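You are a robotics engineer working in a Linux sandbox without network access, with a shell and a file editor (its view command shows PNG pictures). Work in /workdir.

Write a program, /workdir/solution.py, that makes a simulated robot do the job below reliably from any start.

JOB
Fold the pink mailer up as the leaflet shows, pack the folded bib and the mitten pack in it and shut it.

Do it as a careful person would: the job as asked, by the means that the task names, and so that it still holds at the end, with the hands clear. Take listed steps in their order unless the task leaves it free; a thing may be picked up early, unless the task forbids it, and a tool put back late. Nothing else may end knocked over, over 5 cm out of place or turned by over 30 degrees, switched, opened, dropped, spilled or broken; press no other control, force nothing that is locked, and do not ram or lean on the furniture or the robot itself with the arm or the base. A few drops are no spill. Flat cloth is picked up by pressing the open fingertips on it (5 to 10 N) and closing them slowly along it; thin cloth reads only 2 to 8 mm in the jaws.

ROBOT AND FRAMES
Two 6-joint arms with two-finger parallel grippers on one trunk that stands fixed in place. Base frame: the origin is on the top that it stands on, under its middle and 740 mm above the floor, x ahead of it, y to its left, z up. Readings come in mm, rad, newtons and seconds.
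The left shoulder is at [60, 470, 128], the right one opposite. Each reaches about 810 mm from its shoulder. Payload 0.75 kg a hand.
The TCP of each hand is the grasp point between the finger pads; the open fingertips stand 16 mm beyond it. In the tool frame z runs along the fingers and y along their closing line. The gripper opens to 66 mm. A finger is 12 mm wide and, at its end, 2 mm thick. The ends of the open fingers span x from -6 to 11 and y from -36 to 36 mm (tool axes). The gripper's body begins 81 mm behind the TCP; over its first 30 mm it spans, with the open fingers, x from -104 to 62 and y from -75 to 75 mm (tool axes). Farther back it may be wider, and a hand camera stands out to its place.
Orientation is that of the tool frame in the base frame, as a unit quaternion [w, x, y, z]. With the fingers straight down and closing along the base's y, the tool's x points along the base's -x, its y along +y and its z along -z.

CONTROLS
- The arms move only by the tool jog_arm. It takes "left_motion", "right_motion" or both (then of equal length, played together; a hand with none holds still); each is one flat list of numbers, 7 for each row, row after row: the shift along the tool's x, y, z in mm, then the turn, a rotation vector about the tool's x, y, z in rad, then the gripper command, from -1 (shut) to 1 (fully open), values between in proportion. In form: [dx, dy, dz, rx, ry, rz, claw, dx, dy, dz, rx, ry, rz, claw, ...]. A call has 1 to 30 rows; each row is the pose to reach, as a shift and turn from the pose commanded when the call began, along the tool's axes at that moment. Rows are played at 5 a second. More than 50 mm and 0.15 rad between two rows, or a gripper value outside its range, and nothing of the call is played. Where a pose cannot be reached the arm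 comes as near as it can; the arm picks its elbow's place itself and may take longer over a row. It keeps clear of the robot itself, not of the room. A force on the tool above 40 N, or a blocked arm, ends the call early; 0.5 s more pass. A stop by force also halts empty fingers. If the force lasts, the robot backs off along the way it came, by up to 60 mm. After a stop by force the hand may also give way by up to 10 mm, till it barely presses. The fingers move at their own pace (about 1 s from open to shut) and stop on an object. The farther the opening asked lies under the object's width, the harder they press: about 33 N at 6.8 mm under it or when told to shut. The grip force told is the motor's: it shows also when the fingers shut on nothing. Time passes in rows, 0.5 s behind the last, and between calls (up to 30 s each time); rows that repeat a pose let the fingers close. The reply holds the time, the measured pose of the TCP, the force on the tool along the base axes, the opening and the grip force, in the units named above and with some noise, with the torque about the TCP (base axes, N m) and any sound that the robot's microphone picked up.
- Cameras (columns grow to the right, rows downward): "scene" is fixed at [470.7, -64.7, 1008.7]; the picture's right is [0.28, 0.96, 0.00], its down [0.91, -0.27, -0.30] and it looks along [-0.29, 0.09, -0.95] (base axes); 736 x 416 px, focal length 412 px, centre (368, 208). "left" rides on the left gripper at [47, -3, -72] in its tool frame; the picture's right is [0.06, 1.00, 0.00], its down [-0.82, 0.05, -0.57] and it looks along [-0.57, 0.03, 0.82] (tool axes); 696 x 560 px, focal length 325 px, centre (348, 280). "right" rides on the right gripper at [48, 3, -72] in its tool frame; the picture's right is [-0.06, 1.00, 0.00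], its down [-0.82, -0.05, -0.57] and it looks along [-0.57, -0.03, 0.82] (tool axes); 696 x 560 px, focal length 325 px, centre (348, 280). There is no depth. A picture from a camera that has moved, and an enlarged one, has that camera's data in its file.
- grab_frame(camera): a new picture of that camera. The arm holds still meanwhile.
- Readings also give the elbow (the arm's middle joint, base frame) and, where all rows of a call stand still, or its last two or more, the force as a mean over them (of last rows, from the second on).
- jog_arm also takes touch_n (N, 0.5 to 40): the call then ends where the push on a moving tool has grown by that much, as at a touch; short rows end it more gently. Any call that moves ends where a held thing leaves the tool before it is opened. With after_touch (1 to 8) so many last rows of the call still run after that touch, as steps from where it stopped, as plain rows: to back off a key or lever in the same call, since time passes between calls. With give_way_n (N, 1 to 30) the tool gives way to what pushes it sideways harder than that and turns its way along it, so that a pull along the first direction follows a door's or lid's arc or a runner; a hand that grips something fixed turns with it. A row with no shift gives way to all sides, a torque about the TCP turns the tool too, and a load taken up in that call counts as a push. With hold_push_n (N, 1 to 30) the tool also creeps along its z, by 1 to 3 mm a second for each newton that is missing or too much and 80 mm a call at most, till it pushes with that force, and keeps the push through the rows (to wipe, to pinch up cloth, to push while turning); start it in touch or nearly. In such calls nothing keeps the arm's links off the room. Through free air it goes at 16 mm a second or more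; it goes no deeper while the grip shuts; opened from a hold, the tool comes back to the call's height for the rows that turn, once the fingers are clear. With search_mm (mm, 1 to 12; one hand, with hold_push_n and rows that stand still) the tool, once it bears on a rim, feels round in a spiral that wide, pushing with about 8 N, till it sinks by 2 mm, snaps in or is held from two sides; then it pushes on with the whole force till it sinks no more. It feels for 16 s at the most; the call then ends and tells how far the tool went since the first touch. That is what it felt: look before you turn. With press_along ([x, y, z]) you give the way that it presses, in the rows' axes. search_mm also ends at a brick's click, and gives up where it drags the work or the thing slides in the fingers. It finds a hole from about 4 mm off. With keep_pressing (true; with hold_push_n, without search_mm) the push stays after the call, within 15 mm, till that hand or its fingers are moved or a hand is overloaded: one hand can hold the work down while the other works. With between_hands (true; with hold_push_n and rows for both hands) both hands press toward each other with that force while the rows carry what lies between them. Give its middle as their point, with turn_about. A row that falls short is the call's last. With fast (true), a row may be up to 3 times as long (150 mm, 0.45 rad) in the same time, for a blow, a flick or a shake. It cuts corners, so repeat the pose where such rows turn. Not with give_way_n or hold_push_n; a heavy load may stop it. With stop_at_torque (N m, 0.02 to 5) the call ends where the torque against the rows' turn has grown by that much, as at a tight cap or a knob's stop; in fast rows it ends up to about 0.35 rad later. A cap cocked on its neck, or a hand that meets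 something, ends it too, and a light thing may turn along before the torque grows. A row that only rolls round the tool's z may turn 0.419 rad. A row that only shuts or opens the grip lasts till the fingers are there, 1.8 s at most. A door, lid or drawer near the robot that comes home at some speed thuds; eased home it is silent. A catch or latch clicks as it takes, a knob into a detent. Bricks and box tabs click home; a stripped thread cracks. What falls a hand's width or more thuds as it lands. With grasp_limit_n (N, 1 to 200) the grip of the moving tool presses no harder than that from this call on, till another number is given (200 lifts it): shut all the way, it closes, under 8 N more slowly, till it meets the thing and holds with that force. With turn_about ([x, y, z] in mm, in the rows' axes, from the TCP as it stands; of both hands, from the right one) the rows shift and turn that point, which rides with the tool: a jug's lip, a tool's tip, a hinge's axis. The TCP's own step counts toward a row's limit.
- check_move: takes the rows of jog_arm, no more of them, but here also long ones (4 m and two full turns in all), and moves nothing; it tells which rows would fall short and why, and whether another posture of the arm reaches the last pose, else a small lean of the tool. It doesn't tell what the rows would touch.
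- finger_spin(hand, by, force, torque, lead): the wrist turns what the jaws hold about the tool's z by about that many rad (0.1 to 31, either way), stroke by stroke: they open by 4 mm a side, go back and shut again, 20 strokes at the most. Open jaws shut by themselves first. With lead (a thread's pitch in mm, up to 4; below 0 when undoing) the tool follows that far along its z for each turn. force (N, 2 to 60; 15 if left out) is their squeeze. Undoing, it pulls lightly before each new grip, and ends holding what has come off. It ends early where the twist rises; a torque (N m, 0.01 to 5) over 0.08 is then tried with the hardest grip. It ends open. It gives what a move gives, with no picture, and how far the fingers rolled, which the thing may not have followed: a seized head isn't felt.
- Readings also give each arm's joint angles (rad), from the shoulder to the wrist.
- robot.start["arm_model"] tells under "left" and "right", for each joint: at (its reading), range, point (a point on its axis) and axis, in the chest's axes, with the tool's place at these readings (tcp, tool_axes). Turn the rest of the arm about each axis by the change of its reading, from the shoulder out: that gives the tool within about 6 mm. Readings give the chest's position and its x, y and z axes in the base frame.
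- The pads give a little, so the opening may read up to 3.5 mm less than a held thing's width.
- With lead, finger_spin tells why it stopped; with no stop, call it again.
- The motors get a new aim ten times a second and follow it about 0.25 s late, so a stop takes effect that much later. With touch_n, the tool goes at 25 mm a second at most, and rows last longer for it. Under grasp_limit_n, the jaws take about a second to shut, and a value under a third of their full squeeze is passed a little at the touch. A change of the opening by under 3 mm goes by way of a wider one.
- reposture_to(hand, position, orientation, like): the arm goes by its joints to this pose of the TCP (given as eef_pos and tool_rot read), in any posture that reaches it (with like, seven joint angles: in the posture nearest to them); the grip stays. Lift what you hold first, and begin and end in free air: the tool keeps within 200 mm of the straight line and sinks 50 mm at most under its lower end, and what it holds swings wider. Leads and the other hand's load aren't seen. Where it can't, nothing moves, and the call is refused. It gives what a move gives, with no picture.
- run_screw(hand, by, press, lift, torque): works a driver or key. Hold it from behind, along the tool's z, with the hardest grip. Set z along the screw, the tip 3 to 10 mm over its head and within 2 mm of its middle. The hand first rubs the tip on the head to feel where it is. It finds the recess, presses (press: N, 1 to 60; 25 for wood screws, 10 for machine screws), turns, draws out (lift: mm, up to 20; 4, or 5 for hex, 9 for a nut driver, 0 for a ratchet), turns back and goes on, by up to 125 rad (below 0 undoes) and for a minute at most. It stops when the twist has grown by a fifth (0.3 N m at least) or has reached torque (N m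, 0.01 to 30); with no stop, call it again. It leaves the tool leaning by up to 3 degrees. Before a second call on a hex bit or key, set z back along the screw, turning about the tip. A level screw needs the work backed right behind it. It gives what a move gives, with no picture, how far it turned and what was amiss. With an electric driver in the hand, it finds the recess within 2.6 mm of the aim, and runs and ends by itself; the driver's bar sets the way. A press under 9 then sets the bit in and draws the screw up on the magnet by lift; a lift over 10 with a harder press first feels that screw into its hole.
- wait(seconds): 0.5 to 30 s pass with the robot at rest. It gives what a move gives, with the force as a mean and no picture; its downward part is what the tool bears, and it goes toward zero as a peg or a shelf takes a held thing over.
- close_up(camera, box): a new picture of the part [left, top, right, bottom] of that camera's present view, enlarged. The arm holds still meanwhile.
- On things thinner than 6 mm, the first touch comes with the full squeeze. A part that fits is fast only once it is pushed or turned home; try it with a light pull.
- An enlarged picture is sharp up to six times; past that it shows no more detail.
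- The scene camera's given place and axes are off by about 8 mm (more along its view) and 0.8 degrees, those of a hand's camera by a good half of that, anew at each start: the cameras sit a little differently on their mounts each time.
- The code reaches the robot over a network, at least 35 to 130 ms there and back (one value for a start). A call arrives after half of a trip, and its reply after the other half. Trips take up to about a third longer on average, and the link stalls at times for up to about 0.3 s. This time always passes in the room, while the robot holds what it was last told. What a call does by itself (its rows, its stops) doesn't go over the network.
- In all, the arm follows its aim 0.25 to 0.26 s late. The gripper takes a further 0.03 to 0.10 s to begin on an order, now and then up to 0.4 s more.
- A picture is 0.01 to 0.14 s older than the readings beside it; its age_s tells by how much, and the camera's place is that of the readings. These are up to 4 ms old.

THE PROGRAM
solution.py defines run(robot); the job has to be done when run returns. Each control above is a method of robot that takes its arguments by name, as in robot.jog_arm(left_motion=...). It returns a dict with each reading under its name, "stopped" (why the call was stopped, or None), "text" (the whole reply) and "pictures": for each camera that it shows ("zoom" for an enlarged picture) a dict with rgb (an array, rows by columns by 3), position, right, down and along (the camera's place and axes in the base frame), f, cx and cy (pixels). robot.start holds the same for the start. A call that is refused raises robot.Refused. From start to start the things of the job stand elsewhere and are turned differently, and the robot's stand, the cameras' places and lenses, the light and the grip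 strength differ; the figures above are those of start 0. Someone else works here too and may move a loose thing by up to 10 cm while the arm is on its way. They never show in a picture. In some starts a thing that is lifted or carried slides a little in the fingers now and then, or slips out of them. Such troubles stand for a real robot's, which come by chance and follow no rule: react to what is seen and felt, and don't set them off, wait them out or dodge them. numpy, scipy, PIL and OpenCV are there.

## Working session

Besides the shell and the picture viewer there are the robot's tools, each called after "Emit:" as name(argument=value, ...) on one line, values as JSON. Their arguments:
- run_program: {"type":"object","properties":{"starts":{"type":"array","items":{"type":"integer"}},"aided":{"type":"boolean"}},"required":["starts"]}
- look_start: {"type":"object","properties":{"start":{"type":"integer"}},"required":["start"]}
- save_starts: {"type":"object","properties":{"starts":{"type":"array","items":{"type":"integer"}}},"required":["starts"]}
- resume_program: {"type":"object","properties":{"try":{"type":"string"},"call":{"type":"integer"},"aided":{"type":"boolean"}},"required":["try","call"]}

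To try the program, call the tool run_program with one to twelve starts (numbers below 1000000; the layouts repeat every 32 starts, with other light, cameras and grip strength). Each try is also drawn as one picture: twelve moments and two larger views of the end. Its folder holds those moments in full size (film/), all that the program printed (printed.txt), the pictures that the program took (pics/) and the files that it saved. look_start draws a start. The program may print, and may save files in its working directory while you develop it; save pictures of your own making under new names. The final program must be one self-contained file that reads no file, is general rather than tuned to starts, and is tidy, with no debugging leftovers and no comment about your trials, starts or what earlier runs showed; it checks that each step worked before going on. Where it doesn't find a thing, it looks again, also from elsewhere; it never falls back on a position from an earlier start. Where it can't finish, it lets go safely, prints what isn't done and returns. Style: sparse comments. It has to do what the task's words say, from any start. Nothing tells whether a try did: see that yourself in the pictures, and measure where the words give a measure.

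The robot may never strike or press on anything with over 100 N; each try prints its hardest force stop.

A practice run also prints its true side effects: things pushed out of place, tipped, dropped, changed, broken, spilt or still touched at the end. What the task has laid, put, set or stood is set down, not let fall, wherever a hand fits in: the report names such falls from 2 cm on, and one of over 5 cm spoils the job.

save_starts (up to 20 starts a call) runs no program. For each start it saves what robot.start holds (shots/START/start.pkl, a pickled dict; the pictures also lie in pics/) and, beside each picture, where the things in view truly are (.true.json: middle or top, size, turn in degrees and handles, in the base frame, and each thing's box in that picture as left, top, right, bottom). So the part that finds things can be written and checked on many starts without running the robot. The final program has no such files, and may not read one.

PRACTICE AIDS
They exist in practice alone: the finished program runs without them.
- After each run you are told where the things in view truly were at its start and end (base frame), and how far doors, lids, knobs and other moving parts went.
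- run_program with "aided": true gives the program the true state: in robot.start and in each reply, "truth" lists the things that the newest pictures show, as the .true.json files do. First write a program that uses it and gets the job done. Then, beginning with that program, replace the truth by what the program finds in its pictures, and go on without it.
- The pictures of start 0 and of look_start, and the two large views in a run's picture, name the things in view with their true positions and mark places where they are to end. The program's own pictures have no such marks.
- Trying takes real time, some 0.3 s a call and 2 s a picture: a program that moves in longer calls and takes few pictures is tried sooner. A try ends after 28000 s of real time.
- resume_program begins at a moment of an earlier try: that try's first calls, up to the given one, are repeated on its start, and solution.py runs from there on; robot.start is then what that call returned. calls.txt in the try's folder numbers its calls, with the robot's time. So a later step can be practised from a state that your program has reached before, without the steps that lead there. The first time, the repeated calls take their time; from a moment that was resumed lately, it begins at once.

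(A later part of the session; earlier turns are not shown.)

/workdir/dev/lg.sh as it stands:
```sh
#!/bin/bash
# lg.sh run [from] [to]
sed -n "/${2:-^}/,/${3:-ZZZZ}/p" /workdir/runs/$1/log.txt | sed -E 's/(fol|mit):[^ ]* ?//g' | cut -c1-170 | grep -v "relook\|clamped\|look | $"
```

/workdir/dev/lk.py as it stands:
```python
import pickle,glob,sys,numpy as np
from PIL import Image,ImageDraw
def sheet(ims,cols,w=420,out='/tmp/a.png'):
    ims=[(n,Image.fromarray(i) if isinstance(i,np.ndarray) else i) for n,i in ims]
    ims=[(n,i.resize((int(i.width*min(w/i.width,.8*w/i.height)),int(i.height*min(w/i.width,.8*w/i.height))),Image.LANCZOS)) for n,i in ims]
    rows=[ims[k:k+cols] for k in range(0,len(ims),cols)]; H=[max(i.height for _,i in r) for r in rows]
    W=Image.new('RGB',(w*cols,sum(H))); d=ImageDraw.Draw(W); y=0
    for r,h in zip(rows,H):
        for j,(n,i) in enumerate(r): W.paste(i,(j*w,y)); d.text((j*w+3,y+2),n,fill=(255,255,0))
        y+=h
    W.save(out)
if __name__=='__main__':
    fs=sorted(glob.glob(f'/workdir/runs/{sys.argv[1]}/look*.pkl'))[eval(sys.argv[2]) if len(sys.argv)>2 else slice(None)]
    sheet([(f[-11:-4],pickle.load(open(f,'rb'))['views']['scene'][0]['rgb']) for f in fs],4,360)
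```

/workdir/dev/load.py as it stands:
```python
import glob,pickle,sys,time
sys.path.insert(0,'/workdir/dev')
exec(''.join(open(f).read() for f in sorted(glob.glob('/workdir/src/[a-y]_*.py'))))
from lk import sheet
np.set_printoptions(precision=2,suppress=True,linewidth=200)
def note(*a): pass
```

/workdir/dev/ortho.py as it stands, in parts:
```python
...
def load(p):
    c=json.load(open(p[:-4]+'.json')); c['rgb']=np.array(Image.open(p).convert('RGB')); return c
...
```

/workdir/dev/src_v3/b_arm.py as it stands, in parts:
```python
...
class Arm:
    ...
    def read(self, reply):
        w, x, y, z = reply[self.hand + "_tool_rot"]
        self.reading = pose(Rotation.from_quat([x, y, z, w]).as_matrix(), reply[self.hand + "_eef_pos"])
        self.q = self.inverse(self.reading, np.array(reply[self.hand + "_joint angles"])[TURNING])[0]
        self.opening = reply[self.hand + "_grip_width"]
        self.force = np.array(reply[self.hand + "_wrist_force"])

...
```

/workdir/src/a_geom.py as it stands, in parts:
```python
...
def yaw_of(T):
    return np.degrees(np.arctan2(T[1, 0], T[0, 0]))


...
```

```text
truly, parts that move: pink mailer right front ear turns from 90 (shut) to 0 (open) degrees: -0 at the start, -29.3 to 163.1 on the way, 89.8 at the end; pink mailer left inner wall turns from 90 (shut) to 0 (open) degrees: 0 at the start, 0 to 105.8 on the way, 96.7 at the end; pink mailer left front ear turns from 90 (shut) to 0 (open) degrees: -0 at the start, -23.8 to 164.4 on the way, 89.5 at the end; pink mailer front wall turns from 90 (shut) to 0 (open) degrees: 0 at the start, 0 to 147 on the way, 85.1 at the end; pink mailer left wall top turns from 90 (shut) to 0 (open) degrees: 0 at the start, 0 to 83 on the way, 82.6 at the end; pink mailer right outer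 wall turns from 90 (shut) to 0 (open) degrees: -0 at the start, -0 to 90.4 on the way, 89.6 at the end; pink mailer right wall top turns from 90 (shut) to 0 (open) degrees: 0 at the start, 0 to 86.8 on the way, 85.5 at the end; pink mailer right inner wall turns from 90 (shut) to 0 (open) degrees: 0 at the start, 0 to 109 on the way, 93.9 at the end

start 63: the program ran to its end; ended at 1266 s after 474 calls; force stops 0; side effects: none; picture: runs/058_start63/film.png
truly, at the start (base frame, mm): pink mailer middle [169.0, 53.0, 2.0], turned 58.0 degrees; folded bib middle [47.0, -254.0, 9.0], turned 64.0 degrees; pink mailer inside top [166.0, 55.0, 3.0], turned 58.0 degrees; mitten pack middle [195.0, 367.0, 9.0], turned -39.0 degrees; pink mailer front wall middle [241.0, 8.0, 2.0], turned to 0.0 degrees (shut 90.0, open 0.0); pink mailer right front ear middle [298.0, 100.0, 2.0], turned to -0.0 degrees (shut 90.0, open 0.0); pink mailer left front ear middle [182.0, -84.0, 2.0], turned to -0.0 degrees (shut 90.0, open 0.0); pink mailer right outer wall middle [233.0, 154.0, 2.0], turned to -0.0 degrees (shut 90.0, open 0.0); pink mailer left outer wall middle [105.0, -48.0, 2.0], turned to -0.0 degrees (shut 90.0, open 0.0); pink mailer right inner wall middle [270.0, 213.0, 2.0], turned to 0.0 degrees (shut 90.0, open 0.0); pink mailer right wall top middle [252.0, 184.0, 2.0], turned to 0.0 degrees (shut 90.0, open 0.0); pink mailer left wall top middle [86.0, -78.0, 2.0], turned to 0.0 degrees (shut 90.0, open 0.0); pink mailer back wall middle [97.0, 99.0, 2.0], turned to -0.0 degrees (shut 90.0, open 0.0); pink mailer left inner wall middle [68.0, -107.0, 2.0], turned to 0.0 degrees (shut 90.0, open 0.0); pink mailer right back ear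 middle [156.0, 190.0, 2.0], turned to 0.0 degrees (shut 90.0, open 0.0); pink mailer left back ear middle [40.0, 6.0, 2.0], turned to 0.0 degrees (shut 90.0, open 0.0)
truly, at the end (base frame, mm): pink mailer middle [324.0, 54.0, 2.0], turned 103.0 degrees; folded bib middle [303.0, 47.0, 12.0], turned 102.0 degrees; pink mailer inside top [321.0, 53.0, 3.0], turned 103.0 degrees; mitten pack middle [299.0, 49.0, 29.0], turned -76.0 degrees; pink mailer right lid wing middle [256.0, 141.0, 117.0], turned to 9.7 degrees (shut 90.0, open 0.0); pink mailer right wall top middle [305.0, 137.0, 65.0], turned to 85.2 degrees (shut 90.0, open 0.0); pink mailer right outer wall middle [305.0, 141.0, 33.0], turned to 89.6 degrees (shut 90.0, open 0.0); pink mailer right inner wall middle [306.0, 134.0, 34.0], turned to 94.1 degrees (shut 90.0, open 0.0); pink mailer tuck flap middle [299.0, 48.0, 184.0], turned to 56.5 degrees (shut 90.0, open 0.0); pink mailer lid middle [274.0, 43.0, 117.0], turned to 0.3 degrees (shut 90.0, open 0.0); pink mailer left lid wing middle [314.0, -26.0, 117.0], turned to 93.6 degrees (shut 90.0, open 0.0); pink mailer front wall middle [377.0, 66.0, 33.0], turned to 89.9 degrees (shut 90.0, open 0.0); pink mailer back wall middle [272.0, 42.0, 33.0], turned to 91.2 degrees (shut 90.0, open 0.0); pink mailer left wall top middle [344.0, -29.0, 65.0], turned to 83.5 degrees (shut 90.0, open 0.0); pink mailer left back ear middle [315.0, -35.0, 31.0], turned to 89.5 degrees (shut 90.0, open 0.0); pink mailer left outer wall middle [344.0, -32.0, 33.0], turned to 89.6 degrees (shut 90.0, open 0.0)
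truly, parts that move: pink mailer front wall turns from 90 (shut) to 0 (open) degrees: 0 at the start, 0 to 145.7 on the way, 89.9 at the end; pink mailer right front ear turns from 90 (shut) to 0 (open) degrees: -0 at the start, -20.3 to 160.2 on the way, 89.5 at the end; pink mailer left front ear turns from 90 (shut) to 0 (open) degrees: -0 at the start, -27.4 to 162.1 on the way, 89.5 at the end; pink mailer right outer wall turns from 90 (shut) to 0 (open) degrees: -0 at the start, -0 to 90.5 on the way, 89.6 at the end; pink mailer left outer wall turns from 90 (shut) to 0 (open) degrees: -0 at the start, -0.1 to 90.5 on the way, 89.6 at the end; pink mailer right inner wall turns from 90 (shut) to 0 (open) degrees: 0 at the start, -0.1 to 104.9 on the way, 94.1 at the end; pink mailer right wall top turns from 90 (shut) to 0 (open) degrees: 0 at the start, 0 to 85.9 on the way, 85.2 at the end; pink mailer left wall top turns from 90 (shut) to 0 (open) degrees: 0 at the start, 0 to 83.9 on the way, 83.5 at the end
```

```bash
cd /workdir; for d in runs/058_*; do echo "-- $d: $(tail -1 $d/log.txt)"; grep -E "^[a-z].*: " $d/log.txt | head -8; grep -E "^== .*\(([2-9])\)" $d/log.txt | grep -v "ears (2)" | cut -c1-50 | tr '\n' ';'; echo; done; dev/lg.sh 058_start63 "== pack the mitten" | grep -v TIGHT | cut -c1-160 | head -70
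```

```text
-- runs/058_start33: The mailer is packed and shut.
start 1 {'rb': True, 'lean': (7, 0)}

-- runs/058_start38: The mailer is packed and shut.
start 6 {'rb': True, 'lean': (7, 0)}

-- runs/058_start40: The mailer is packed and shut.
start 8 {'rb': True, 'lean': (7, 0), 'abort': 9}
shut the lid: practice stop
== shut the lid (2) call 402 t=1061;== shut the lid (3) call 431 t=1129;
-- runs/058_start42: The mailer is packed and shut.
start 10 {'rb': True, 'lean': (7, 0)}

-- runs/058_start45: The mailer is packed and shut.
start 13 {'rb': True, 'lean': (7, 0)}

-- runs/058_start50: The mailer is packed and shut.
start 18 {'rb': True, 'lean': (7, 0), 'abort': 6}
shut the lid: practice stop
shut the lid: the lid is caught
== shut the lid (2) call 418 t=1080;== shut the lid (3) call 441 t=1136;
-- runs/058_start52: The mailer is packed and shut.
start 20 {'rb': True, 'lean': (7, 0)}
== crease the flap and the right wing (2) call 369;
-- runs/058_start53: The mailer is packed and shut.
start 21 {'rb': True, 'lean': (7, 0)}

-- runs/058_start55: The mailer is packed and shut.
start 23 {'rb': True, 'lean': (7, 0), 'abort': 11}
shut the lid: practice stop
== shut the lid (2) call 410 t=1068;
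-- runs/058_start58: The mailer is packed and shut.
start 26 {'rb': True, 'lean': (7, 0)}
shut the lid: the lid is caught
== shut the lid (2) call 394 t=1051;
-- runs/058_start61: The mailer is packed and shut.
start 29 {'rb': True, 'lean': (7, 0), 'abort': 10}
shut the lid: practice stop
== shut the lid (2) call 404 t=1067;
-- runs/058_start63: Not done: shut the lid
start 31 {'rb': True, 'lean': (7, 0)}
shut the lid: the lid is caught
shut the lid: the lid is caught
shut the lid: the lid is caught
shut the lid: the right hand cannot reach [254.  68. 214.]
shut the lid: the right hand cannot reach [255.  70. 214.]
== shut the lid (2) call 394 t=1066;== shut the lid (3) call 422 t=1130;== shut the lid (4) call 450 t=1195;== shut the lid (5) call 462 t=1230;== shut the lid (6) call 474 t=1266;
== pack the mitten pack (1) call 295 t=829
#298 seen mitten pack l 77,447,87 e -2,0,-1 P 0,0,0 F4/3 229.9,452.1,0.0 | 
#300 seen mitten pack l 77,447,36 e 0,-1,1 P 0,0,0 F3/2 230.1,452.1,-0.8 | 
#302 gripped l 77,447,7 e -1,-1,0 P 0,0,0 F4/2 w49 | 
#306 laid l -9,-1,33 e -1,1,-1 P 0,0,0 F4/1 w56 | 
#309 in tray -13.9,-2.2,92.2 | 7°
#311 look x1 216,-2,8 ag0.99  | 
== crease the flap and the left wing (1) call 311 t=860
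#316 look x1 231,-22,-6 ag0.98  ERR 3.1,-0.6,0.5 | B228,-23,2 -7°
#321 pinched l -81,50,199 e 0,0,-1 P 0,0,0 F3/6 w2 | B228,-24,2 lid=-1 tuck_flap=1
#323 turned l -45,50,165 e 2,0,-1 P 0,0,0 F2/4 w2 | B227,-24,2 lid=1 tuck_flap=103
#327 look x1 228,-23,-7 ag0.99 flap=54 | Rinner=94 tuck_flap=57
#334 squeezed l -61,50,115 e 0,1,-2 P 0,0,0 F3/3 w11 | B234,-37,2 -6° Rlid_wing=17 back=91 front=91 lid=2
#346 look x1 231,-30,-7 ag0.98 flap=55 lw=85 !lw85/16 | B232,-32,2 -8° Rlid_wing=16 lid=1
== crease the flap and the right wing (1) call 346 t=946
#351 look x1 230,23,8 ag0.98  | B228,21,3 8°
#358 squeezed r -43,-50,115 e 1,0,-2 P 0,0,0 F2/6 w12 | B232,24,2 7° Llid_wing=160 front=90 lid=4
#368 look x1 232,21,8 ag0.97 flap=57 rw=95 !lw85/16 | 
== shut the lid (1) call 368 t=1002
#371 rim l 0,85,66 e 0,-1,0 P 0,0,-16 F15/2 | B232,19,2
#374 steered r -52,30,195 e -1,0,0 P 0,0,0 F13/2 | 
#375 steered r -37,30,186 e 0,0,-1 P 0,0,-1 F14/7 | Rlid_wing=14 lid=7 tuck_flap=66
#376 steered r -19,30,167 e -4,0,0 P 0,0,-2 F14/5 | Rlid_wing=5 lid=13 tuck_flap=83
#377 steered r -4,30,137 e -8,0,-3 P -1,0,-2 F14/5 | B233,19,2 Rlid_wing=10 lid=6 tuck_flap=58
#378 steered r 5,30,120 e -19,3,13 P -1,0,-3 F18/24 w58 | B232,19,2 Rback_ear=91 Rfront_ear=91 lid=8 tuck_flap=61
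shut the lid: the lid is caught
#381 withdrawn l 0,123,115 e -1,0,0 P 0,0,0 F3/8 w30 | B252,26,2 Rback_ear=90 Rfront_ear=90 lid=-3 tuck_flap=82
#384 withdrawn r -10,10,181 e 0,0,-2 P 0,0,0 F3/3 | B256,28,2 lid=-1 tuck_flap=56
#391 look x3 255,29,8 ag0.97 lid=2 flap=52 !lw85/10 | 
#393 look x1 255,33,8 ag0.98 lid=1 flap=54 ERR -0.2,3.3,-0.2 | 
== shut the lid (2) call 394 t=1066
#397 rim l 0,85,66 e 0,-1,0 P 0,0,-16 F17/2 | B256,26,2
#400 steered r -55,30,197 e -1,0,0 P 0,0,0 F15/2 | 
#401 steered r -39,30,189 e 1,0,-1 P 1,0,-1 F16/8 w65 | lid=7 tuck_flap=61
#402 steered r -19,30,167 e -3,1,0 P 0,0,-2 F16/4 w65 | Rlid_wing=4 lid=13 tuck_flap=83
#403 steered r -4,30,137 e -8,2,-4 P -1,0,-2 F17/3 w65 | Rlid_wing=10 lid=6 tuck_flap=59
#404 steered r 5,30,120 e -19,3,11 P -1,0,-3 F18/22 w57 | lid=8 tuck_flap=61
shut the lid: the lid is caught
#407 withdrawn l 0,123,115 e -2,0,-1 P 0,0,0 F3/19 w30 | B262,30,2 7° lid=5 tuck_flap=64
   STOP stopped in row 4 (right hand): the held thing left the tool; the commanded pose is now the measured one
#411 withdrawn r -13,9,190 e -1,-1,-4 P 0,0,0 F2/4 w64 | B291,36,4 9° t2 lid=-1 tuck_flap=47
#419 look x2 291,39,11 ag0.96 lid=2 flap=74 !flap74/47 !lw85/10 | B290,37,2 10°
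#421 look x1 288,41,11 ag0.98 lid=1 flap=47 ERR -1.5,2.5,1.1 !lw85/10 | 
== shut the lid (3) call 422 t=1130
#425 rim l 0,85,66 e 0,0,0 P 0,0,-16 F17/2 | B291,36,2
#428 steered r -57,30,201 e 1,0,1 P 0,0,0 F17/3 w64 | 
#429 steered r -39,30,190 e 0,-1,-1 P 1,0,-1 F16/9 w64 | lid=7 tuck_flap=61
#430 steered r -19,30,167 e -2,0,0 P 0,0,-2 F16/5 w64 | Rlid_wing=5 lid=13 tuck_flap=84
#431 steered r -4,30,137 e -7,1,1 P -1,0,-2 F18/6 w64 | Rlid_wing=10 lid=7 tuck_flap=59
#432 steered r 5,30,120 e -17,2,17 P -1,0,-3 F18/27 w58 | lid=9 tuck_flap=60
shut the lid: the lid is caught
#435 withdrawn l 1,123,114 e 0,0,-1 P 0,0,0 F3/10 w30 | B310,46,2 lid=-4 tuck_flap=85
   STOP stopped in row 4 (right hand): the held thing left the tool; the commanded pose is now the measured one
#439 withdrawn r -11,12,182 e -1,1,-3 P 0,0,0 F3/3 w64 | B330,51,6 11° t5 tuck_flap=57
#447 look x2 324,56,16 ag0.97 lid=3 flap=54 !lw85/10 | B325,53,2 15° tuck_flap=56
#449 look x1 324,58,15 ag0.99 lid=2 flap=57 ERR -0.7,3.6,-0.4 !lw85/10 | 
== shut the lid (4) call 450 t=1195
#453 rim l 0,85,66 e 1,0,0 P 0,0,-16 F14/3 | B325,52,3 14° t1 Rtop=85
shut the lid: the right hand cannot reach [254.  68. 214.]
#456 withdrawn l 1,124,114 e 0,0,-1 P 0,0,0 F4/2 w30 | B324,55,2
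#459 look x1 324,57,15 ag0.97 lid=4 flap=54 !lw85/10 | 
#461 look x1 322,60,14 ag0.99 lid=2 flap=59 ERR -1.5,3.8,0.3 !lw85/10 | 
== shut the lid (5) call 462 t=1230
#465 rim l 0,85,66 e 0,0,-1 P 0,0,-16 F16/3 | B324,54,2
shut the lid: the right hand cannot reach [255.  70. 214.]
#468 withdrawn l 0,123,114 e 0,0,-1 P 0,0,0 F4/3 w30 | 13°
#471 look x1 323,56,14 ag0.98 lid=3 flap=53 !lw85/10 | 
#473 look x1 324,59,14 ag0.99 lid=2 flap=57 ERR 0.2,3.9,0.3 !lw85/10 | 
== shut the lid (6) call 474 t=1266
Not done: shut the lid
```

```bash
cd /workdir; dev/lg.sh 058_start52 "== crease the flap and the left" "== shut" | grep -v TIGHT | cut -c1-140; echo; dev/lg.sh 058_start58 "== shut the lid" | grep -v TIGHT | cut -c1-130; echo; dev/lg.sh 058_start40 "practice stop" | grep -v TIGHT | cut -c1-130
```

```text
== crease the flap and the left wing (1) call 314 t=868
#319 look x1 231,-21,-7 ag0.99  | B225,-25,2 -7°
#324 pinched l -79,50,200 e -2,0,0 P 0,0,0 F4/3 w2 | B225,-26,2 lid=-1
#326 turned l -44,50,165 e 2,0,0 P 0,0,0 F2/4 w2 | B223,-26,2 tuck_flap=102
#330 look x1 229,-22,-7 ag0.97 flap=53 | tuck_flap=56
#337 squeezed l -62,50,115 e 1,2,-2 P 0,0,0 F4/3 w11 | B227,-29,2 Ltop=83 Rlid_wing=160 lid=-2
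#347 look x1 230,-25,-7 ag0.97 flap=51 lw=89 | B226,-28,2 Rlid_wing=91 back=84 lid=-1
== crease the flap and the right wing (1) call 347 t=951
#352 look x1 227,22,6 ag0.99  | B222,19,2 6°
#359 squeezed r -61,-50,115 e 0,0,-1 P 0,0,0 F3/3 w10 | B230,27,2 5° t1 Llid_wing=18 back=91 front=91 lid=2
#369 look x1 228,25,8 ag0.99 flap=53 rw=14 ERR -2.9,0.0,0.7 | B227,22,2 6° Llid_wing=15 lid=1 tuck_flap=55
== crease the flap and the right wing (2) call 369 t=1006
#374 look x1 230,18,6 ag0.99  | B224,16,3 5°
#381 squeezed r -43,-50,115 e -1,0,0 P 0,0,0 F8/5 w9 | B225,15,3 Llid_wing=163 Rtop=83 lid=3
#391 look x1 229,16,7 ag0.99 flap=55 rw=94 | 
== shut the lid (1) call 391 t=1062

== shut the lid (1) call 369 t=987
#373 rim l 0,85,66 e 1,-1,1 P 0,0,-16 F15/2 | B230,24,2
#376 steered r -69,30,200 e -1,1,1 P 0,0,0 F15/3 | 
#377 steered r -40,30,189 e -3,-1,-1 P 1,0,-1 F15/7 | lid=9 tuck_flap=69
#378 steered r -19,30,167 e -4,-1,-1 P 0,0,-2 F14/5 | back=88 lid=13 tuck_flap=88
#379 steered r -4,30,137 e -7,1,-4 P -1,0,-2 F15/3 | back=91 lid=6 tuck_flap=58
#380 steered r 5,30,120 e -22,4,11 P -1,0,-3 F20/23 w56 | Rback_ear=91 Rfront_ear=91 tuck_flap=63
shut the lid: the lid is caught
#383 withdrawn l 1,123,115 e -1,-2,1 P 0,0,0 F4/6 w30 | B257,28,2 Rback_ear=90 Rfront_ear=90 lid=-5 tuck_flap=89
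#386 withdrawn r -4,5,175 e -2,0,0 P 0,0,0 F4/4 w64 | B256,28,2 lid=-1 tuck_flap=58
#391 look x2 255,27,5 ag0.97 lid=3 flap=53 | 
#393 look x1 255,31,6 ag0.98 lid=1 flap=61 ERR -0.2,2.9,0.2 | 
== shut the lid (2) call 394 t=1051
#397 rim l 0,85,66 e 0,-1,1 P 0,0,-16 F15/3 | B256,27,2 Rinner=96
#399 steered r -53,30,194 e 0,0,1 P 0,0,0 F16/3 w64 | 
#400 steered r -38,30,185 e 0,0,-1 P 0,0,-1 F16/7 w64 | lid=6 tuck_flap=67
#401 steered r -19,30,167 e -2,1,-1 P 0,0,-2 F16/4 w64 | lid=15 tuck_flap=81
#402 steered r -4,30,137 e -1,1,-2 P -1,0,-2 F16/3 w65 | lid=17 tuck_flap=105
#403 steered r 5,30,120 e -5,2,-3 P -1,0,-3 F16/7 w50 | lid=28 tuck_flap=119
   STOP stopped in row 2 (right hand): the held thing left the tool; the commanded pose is now the measured one
   STOP stopped in row 2 (right hand): the held thing left the tool; the commanded pose is now the measured one
#406 steered r 11,30,108 e -8,1,-3 P -1,0,-3 F19/5 w49 | B258,27,2 lid=35 tuck_flap=127
#407 steered r 14,30,98 e -8,2,-2 P -1,0,-3 F19/7 w44 | Rinner=95 lid=44 tuck_flap=134
#408 steered r 17,30,89 e -8,1,-2 P -1,0,-3 F18/6 w50 | lid=51 tuck_flap=131
#409 steered r 22,30,82 e -12,2,-3 P -1,0,-3 F19/6 w46 | lid=59 tuck_flap=134
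#410 steered r 29,30,84 e -3,-1,-2 P 2,0,-5 F19/9 w47 | 7° lid=68 tuck_flap=112
#411 steered r 36,30,81 e -4,-3,-6 P 1,0,-6 F19/9 w56 | lid=78 tuck_flap=100
#412 steered r 41,30,77 e -5,-4,-5 P 1,0,-6 F19/7 w62 | front=89 lid=87 tuck_flap=92
#413 steered r 41,30,70 e -6,-4,0 P 0,0,-8 F19/9 w61 | lid=91 tuck_flap=88
#414 pressed r 41,30,70 e -6,-4,0 P 0,0,-8 F19/8 w61 | 
#423 look x1 259,28,6 ag0.98 lid=87 flap=105 | Linner=96 lid=89 tuck_flap=90
#425 look x1 256,30,8 ag0.98 lid=89 flap=105 ERR -0.8,2.8,0.6 | 
The mailer is packed and shut.

shut the lid: practice stop
#390 withdrawn l -2,134,101 e -1,1,-2 P 0,0,0 F3/7 w30 | B227,22,2
#393 withdrawn r 37,4,135 e -6,0,1 P 0,0,0 F3/3 w58 | B220,10,2 lid=38 tuck_flap=72
#399 look x2 224,9,6 ag0.99 lid=37 flap=68 | lid=37
#401 look x1 223,14,6 ag0.98 lid=38 flap=75 ERR 0.7,4.9,-0.8 | 
== shut the lid (2) call 402 t=1061
#405 rim l 0,85,66 e 0,3,-10 P 0,0,-16 F7/2 | B185,4,2 24°
#407 steered r 13,30,139 e 4,0,4 P 0,0,0 F7/8 | tuck_flap=73
#408 steered r 17,30,123 e 6,1,6 P -1,0,-1 F5/8 w65 | lid=48 tuck_flap=82
#409 steered r 17,30,121 e -5,1,-1 P -1,0,-2 F2/8 | B160,-7,2 28° lid=44 tuck_flap=81
#410 steered r 12,30,113 e -6,1,-2 P -2,0,-2 F1/9 | B148,-12,2 30° lid=48 tuck_flap=84
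#411 steered r 12,30,108 e -6,0,-3 P -1,0,-3 F2/3 w52 | lid=47 tuck_flap=85
#412 steered r 11,30,108 e -3,-3,-6 P -1,0,-3 F2/7 w47 | B146,-14,2 lid=42 tuck_flap=82
#413 steered r 14,30,98 e -4,-1,-4 P -1,0,-3 F1/6 w47 | B145,-14,2 31° lid=44 tuck_flap=81
#414 steered r 17,30,89 e -5,-1,-4 P -1,0,-3 F1/7 w47 | lid=42 tuck_flap=80
#415 steered r 22,30,82 e -3,-2,-5 P -1,0,-3 F1/8 w46 | lid=37 tuck_flap=72
#416 steered r 29,30,84 e 8,-7,-8 P 2,0,-5 F1/9 w46 | 
#417 steered r 36,30,81 e 7,-8,-9 P 1,0,-6 F1/9 w56 | B144,-14,2 30° lid=38 tuck_flap=80
#418 steered r 41,30,77 e 2,-6,-10 P 1,0,-6 F2/8 w62 | B134,-15,2 lid=43 tuck_flap=85
#419 steered r 41,30,70 e -2,-7,-12 P 0,0,-8 F2/8 w62 | B129,-16,2 29° lid=47 tuck_flap=90
#420 pressed r 41,30,70 e -2,-8,-12 P 0,0,-8 F0/6 w62 | 
#428 look x2 132,-18,29 ag0.99 lid=88 flap=86 !lid88/37 | lid=37 tuck_flap=72
#430 look x1 129,-14,29 ag0.98 lid=38 flap=72 ERR -2.0,3.4,-0.3 | 
== shut the lid (3) call 431 t=1129
#434 rim l 0,85,66 e 0,0,1 P 0,0,-16 F15/2 | B129,-17,2
#436 steered r 13,30,142 e 1,1,1 P 0,0,0 F15/7 | 
#437 steered r 17,30,126 e -2,0,-2 P -1,0,-1 F16/2 | lid=42 tuck_flap=85
#438 steered r 17,30,124 e -1,-1,-2 P -1,0,-2 F16/7 | 
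#439 steered r 11,30,114 e -1,-1,-1 P -1,0,-2 F17/8 | tuck_flap=97
#440 steered r 11,30,110 e -2,-1,-3 P -1,0,-3 F16/5 w53 | lid=44 tuck_flap=111
   STOP stopped in row 3 (right hand): the held thing left the tool; the commanded pose is now the measured one
#442 steered r 11,30,108 e -3,-1,-2 P -1,0,-3 F21/2 w46 | lid=48 tuck_flap=122
#443 steered r 14,30,98 e -3,-3,-3 P -1,0,-3 F21/5 w46 | lid=55 tuck_flap=125
#444 steered r 17,30,89 e -4,-3,-4 P -1,0,-3 F22/6 w46 | lid=61
#445 steered r 22,30,82 e -5,-3,-4 P -1,0,-3 F22/7 w47 | lid=67 tuck_flap=123
#446 steered r 29,30,84 e -5,-2,-5 P 2,0,-5 F22/6 w48 | lid=71 tuck_flap=109
#447 steered r 36,30,81 e -7,-2,-5 P 1,0,-6 F21/6 w55 | lid=79 tuck_flap=100
#448 steered r 41,30,77 e -8,-2,-4 P 1,0,-6 F20/5 w62 | front=89 lid=87 tuck_flap=93
#449 steered r 41,30,70 e -9,-2,0 P 0,0,-8 F22/9 w62 | lid=91 tuck_flap=88
#450 pressed r 41,30,70 e -9,-2,0 P 0,0,-8 F22/9 w62 | 
#458 look x1 132,-18,29 ag0.99 lid=86 flap=99 | Rinner=95
#460 look x1 129,-14,29 ag0.99 lid=94 flap=99 ERR -2.0,4.5,-0.6 | tuck_flap=89
The mailer is packed and shut.
```

```bash
cd /workdir; for d in runs/057_* runs/058_*; do echo -n "${d:5}: "; grep -E "squeezed . -[0-9]+,-?50,11" $d/log.txt | sed -E 's/(fol|mit):[^ ]* ?//g; s/#[0-9]+ squeezed //; s/ P 0,0,0//; s/,2 / /' | cut -c1-85 | tr '\n' ';'; echo; done; dev/lg.sh 058_start50 "practice stop" | grep -v TIGHT | cut -c1-130
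```

```text
057_start11: l -59,50,115 e 3,2,-2 F4/2 w11 | B238,-21 -6° Rback_ear=90 Rlid_wing=161 front=90;r -62,-50,115 e 3,0,-2 F4/2 w11 | B237,29 Llid_wing=160 Rinner=95;
057_start12: l -61,50,115 e 4,1,-1 F4/4 w12 | B235,-23 -7° Linner=96 Rlid_wing=158 front=90;r -62,-50,115 e 4,-1,-2 F4/4 w12 | B234,29 Llid_wing=158 Rinner=95 lid=-2;
057_start14: l -58,50,115 e 2,2,-2 F5/3 w12 | B232,-28 -6° Rlid_wing=158 front=91 lid=-2;r -58,-50,115 e 4,1,0 F6/4 w11 | B233,23 7° Llid_wing=164;
057_start15: l -62,50,115 e 2,0,-1 F4/3 w9 | B229,-29 -6° Rlid_wing=161 lid=-2;r -58,-50,115 e 3,-2,-2 F4/4 w13 | B231,24 Llid_wing=162;
057_start16: l -61,50,115 e 3,1,-1 F3/4 w9 | B232,-28 Rlid_wing=162;r -61,-50,115 e 2,-1,-1 F5/3 w11 | B231,24 Linner=96 Llid_wing=160 front=91;
057_start17: l -60,50,115 e 3,0,1 F3/4 w11 | B234,-26 Linner=98 Rback_ear=90 Rlid_wing=163 front=9;r -61,-50,115 e 4,-1,-1 F5/2 w12 | B234,22 Llid_wing=160;
057_start4: l -53,50,115 e 3,1,0 F3/3 w11 | B233,-25 Rback_ear=90 Rlid_wing=165 front=90 lid=2;r -58,-50,115 e 3,-1,-1 F3/4 w12 | B234,24 6° Llid_wing=160;
057_start5: l -61,50,115 e 3,1,-3 F2/4 w12 | B235,-24 Rback_ear=90 Rlid_wing=164 front=90 lid=-0;r -60,-50,115 e 4,-1,1 F4/5 w11 | B238,24 Llid_wing=161;
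057_start7: l -61,50,115 e 2,2,-1 F5/3 w11 | B234,-25 Lback_ear=89 Rback_ear=90 Rlid_wing=160 fro;r -56,-50,115 e 5,-1,-2 F3/5 w12 | B234,27 Llid_wing=159 Rinner=91;
058_start33: l -63,50,115 e 3,0,0 F3/4 w11 | B229,-26 Rlid_wing=161 lid=1;r -61,-50,115 e 1,0,-2 F2/4 w12 | B230,26 Llid_wing=160 lid=2 tuck_flap=54;
058_start38: l -64,50,115 e 3,1,0 F4/2 w9 | B229,-29 Rback_ear=90 Rlid_wing=160 lid=-2;r -59,-50,115 e 4,-2,-2 F4/3 w10 | B232,25 6° Llid_wing=160;
058_start40: l -62,50,115 e 4,1,-2 F3/3 w12 | B229,-26 Rlid_wing=161 front=91 lid=-1;r -59,-50,115 e 1,-1,-1 F3/4 w12 | B230,28 6° Llid_wing=157 lid=2;
058_start42: l -61,50,115 e 4,1,-1 F5/4 w12 | B235,-27 Rlid_wing=160;r -60,-50,115 e 3,-1,-1 F3/4 w11 | B236,23 Llid_wing=162 lid=1;
058_start45: l -62,50,115 e 2,1,-1 F4/4 w9 | B234,-27 Rlid_wing=162 lid=-0;r -60,-50,115 e 3,-1,-1 F3/2 w11 | B235,22 Llid_wing=161 Rtop=87 front=91;
058_start50: l -61,50,115 e 4,2,-2 F5/4 w11 | B232,-25 Rback_ear=90 Rlid_wing=160 front=91;r -61,-50,115 e 1,0,0 F15/4 w9 | B233,25 5° Llid_wing=159 lid=-2;
058_start52: l -62,50,115 e 1,2,-2 F4/3 w11 | B227,-29 Ltop=83 Rlid_wing=160 lid=-2;r -61,-50,115 e 0,0,-1 F3/3 w10 | B230,27 5° t1 Llid_wing=18 back=91 front=91 lid=2;r -43,-50,115 e -1,0,0 F8/5 w9 | B225,15,3 Llid_wing=163 Rtop=83 lid=3;
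058_start53: l -63,50,115 e 3,1,-3 F3/3 w11 | B227,-26 Rlid_wing=160 lid=-1;r -62,-50,115 e 4,-2,-2 F4/5 w11 | B226,25 Llid_wing=161;
058_start55: l -63,50,115 e 3,2,-1 F4/3 w12 | B236,-25 Rlid_wing=160;r -62,-50,115 e 2,-1,0 F3/4 w14 | B235,29 6° Llid_wing=160 lid=1;
058_start58: l -64,50,115 e 5,0,-2 F1/3 w9 | B230,-29 Rback_ear=90 Rlid_wing=161 front=90;r -63,-50,115 e 4,-1,1 F3/3 w12 | B230,26 7° Llid_wing=162;
058_start61: l -61,50,115 e 3,1,-2 F3/2 w14 | B228,-31 -6° Rlid_wing=158 lid=-1;r -59,-50,115 e 5,-1,0 F5/3 w11 | B230,20 Linner=97 Llid_wing=161 Rinner=94 front=91;
058_start63: l -61,50,115 e 0,1,-2 F3/3 w11 | B234,-37 -6° Rlid_wing=17 back=91 front=91 lid=2;r -43,-50,115 e 1,0,-2 F2/6 w12 | B232,24 7° Llid_wing=160 front=90 lid=4;
shut the lid: practice stop
#407 withdrawn l 1,123,115 e 0,-1,0 P 0,0,0 F4/4 w30 | B240,15,2 8° lid=39 tuck_flap=128
#410 withdrawn r 14,4,166 e -1,-1,1 P 0,0,0 F3/3 w56 | B237,6,2 7° lid=22 tuck_flap=75
#415 look x2 237,4,7 ag0.99 lid=24 flap=71 | 
#417 look x1 236,6,8 ag0.98 lid=24 flap=76 | 
== shut the lid (2) call 418 t=1080
#421 rim l 0,85,66 e 0,1,-5 P 0,0,-16 F11/1 | B215,16,2 21° Rlid_wing=86 lid=21 tuck_flap=74
#423 steered r -7,30,161 e -1,1,-2 P 0,0,0 F12/2 | 
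#424 steered r 0,30,147 e -3,1,-1 P -1,0,-1 F9/4 | t1 Rlid_wing=87 lid=26 tuck_flap=75
#425 steered r 0,30,145 e -4,1,2 P -1,0,-2 F9/7 | B214,17,2 Rlid_wing=88 tuck_flap=72
#426 steered r -3,30,136 e -2,0,16 P -1,0,-2 F8/11 | B213,17,2 20° lid=25 tuck_flap=65
#427 steered r 5,30,120 e -3,2,27 P -1,0,-3 F10/27 | Rlid_wing=90 lid=30 tuck_flap=60
shut the lid: the lid is caught
#430 withdrawn l 0,125,110 e 0,-1,3 P 0,0,0 F4/22 w30 | B213,24,2 19° Rinner=85 Rlid_wing=94 Rtop=94 lid=29 tuck_flap=61
#433 withdrawn r -3,9,205 e -1,1,0 P 0,0,0 F2/5 | B226,32,2 lid=17 tuck_flap=75
#438 look x2 225,31,20 ag0.98 lid=20 flap=67 | 
#440 look x1 222,34,21 ag0.99 lid=19 flap=75 ERR -3.3,3.1,1.8 | 
== shut the lid (3) call 441 t=1136
#443 rim l 0,85,65 e -1,1,0 P 0,0,-16 F18/2 | 
#445 steered r -16,30,168 e 1,0,1 P 0,0,0 F18/8 | 
#446 steered r -7,30,155 e 0,0,-1 P 0,0,-1 F18/2 | lid=23 tuck_flap=87
#447 steered r -7,30,153 e 0,-1,-1 P -1,0,-2 F18/9 | 
#448 steered r -4,30,137 e 0,-2,0 P -1,0,-2 F17/8 | lid=27 tuck_flap=97
#449 steered r 5,30,120 e 0,-1,-3 P -1,0,-3 F17/4 w52 | lid=35 tuck_flap=112
#450 steered r 11,30,108 e -3,-1,-2 P -1,0,-3 F18/8 w44 | lid=43 tuck_flap=124
#451 steered r 14,30,98 e -5,-1,-3 P -1,0,-3 F17/8 w47 | lid=48 tuck_flap=128
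#452 steered r 17,30,89 e -6,-1,-2 P -1,0,-3 F18/10 w47 | lid=55
#453 steered r 22,30,82 e -7,-1,-4 P -1,0,-3 F18/14 w47 | lid=64
   STOP stopped in row 4 (right hand): the held thing left the tool; the commanded pose is now the measured one
#455 steered r 29,30,84 e 4,-2,-11 P 2,0,-5 F21/4 w46 | B227,31,2 lid=79 tuck_flap=99
#456 steered r 36,30,81 e 0,-4,-7 P 1,0,-6 F21/7 w55 | lid=81
#457 steered r 41,30,77 e -1,-3,-8 P 1,0,-6 F21/6 w63 | B227,32,2 20° front=89 lid=91 tuck_flap=89
#458 steered r 41,30,70 e -1,-3,0 P 0,0,-8 F21/10 w62 | tuck_flap=88
#459 pressed r 41,30,70 e -1,-3,0 P 0,0,-8 F20/7 w62 | 
#466 look x1 228,32,20 ag0.98 lid=88 flap=102 | 
#468 look x1 226,32,19 ag0.98 lid=92 flap=102 | 
The mailer is packed and shut.
```

```bash
cd /workdir; grep -n -A3 "== shut the lid (2)" runs/058_start{40,50,55,61}/log.txt | cut -c1-200; sed -n 400,406p runs/058_start40/calls.txt | cut -c1-150; python3 - <<'P'
exec(open('/workdir/dev/load.py').read())
d=pickle.load(open('runs/058_start40/state402.pkl','rb'))
print(d['blank'][:2,3],yaw_of(d['blank']),{k:round(v) for k,v in d['angles'].items()})
for h,v in d['arms'].items(): print(h,np.degrees(v['aim']),np.degrees(v['q']))
P
```

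```text
runs/058_start40/log.txt:127:== shut the lid (2) call 402 t=1061
runs/058_start40/log.txt-128-#402 TIGHT l 109,381,230 e 1,0,2 P 0,0,0 F2/3 0.5,-0.3 | 
runs/058_start40/log.txt-129-#405 rim l 0,85,66 e 0,3,-10 P 0,0,-16 F7/2 | fol:181,-2,12,112,t0 mit:179,2,29,-67,t0 B185,4,2 24°
runs/058_start40/log.txt-130-#407 steered r 13,30,139 e 4,0,4 P 0,0,0 F7/8 | tuck_flap=73
--
runs/058_start50/log.txt:127:== shut the lid (2) call 418 t=1080
runs/058_start50/log.txt-128-#418 TIGHT l 103,386,230 e 0,0,3 P 0,0,0 F1/3 1.6,0.1 | 
runs/058_start50/log.txt-129-#421 rim l 0,85,66 e 0,1,-5 P 0,0,-16 F11/1 | fol:205,12,12,110,t0 mit:205,12,29,111,t0 B215,16,2 21° Rlid_wing=86 lid=21 tuck_flap=74
runs/058_start50/log.txt-130-#423 steered r -7,30,161 e -1,1,-2 P 0,0,0 F12/2 | mit:205,12,30,111,t0
--
runs/058_start55/log.txt:133:== shut the lid (2) call 410 t=1068
runs/058_start55/log.txt-134-#414 rim l 0,85,66 e 0,-1,0 P 0,0,-16 F18/2 | fol:226,22,12,-84,t0 mit:226,25,29,-84,t0 B236,24,2
runs/058_start55/log.txt-135-#416 steered r 40,30,81 e 0,0,0 P 0,0,0 F16/2 w62 | 
runs/058_start55/log.txt-136-#417 steered r 41,30,77 e 2,-3,0 P 1,0,-6 F15/9 w62 | lid=83 tuck_flap=96
--
runs/058_start61/log.txt:128:== shut the lid (2) call 404 t=1067
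runs/058_start61/log.txt-129-#408 rim l 0,85,66 e -1,-1,-1 P 0,0,-16 F12/2 | fol:225,12,12,97,t0 mit:224,14,29,98,t0 B234,13,2 tuck_flap=98
runs/058_start61/log.txt-130-#410 steered r 40,30,82 e 0,0,0 P 0,0,0 F13/2 w62 | 
runs/058_start61/log.txt-131-#411 steered r 41,30,77 e 0,-3,-5 P 1,0,-6 F12/8 w62 | lid=87 tuck_flap=92
400 1055.6 s jog_arm
401 1055.6 s grab_frame
402 1061.3 s jog_arm
403 1064.9 s reposture_to
404 1066.2 s jog_arm
405 1070.0 s jog_arm
406 1074.9 s jog_arm
[223.51   9.19] 6.25 {'front': 89, 'back': 90, 'left front ear': 95, 'left back ear': 95, 'left outer': 89, 'left top': 86, 'left inner': 93, 'right outer': 91, 'right top': 84, 'right inner': 94, 'flap': 75, 'lid': 38, 'left wing': 94, 'right front ear': 93, 'right back ear': 92, 'right wing': 93}
left [ 14.5  -22.   108.52   3.91  94.54  17.89] [ 14.35 -22.22 108.24   3.96  94.44  17.7 ]
right [ 14.78 -22.   108.68   3.28  94.05  15.8 ] [ 14.89 -21.94 108.81   3.23  94.07  15.85]
```

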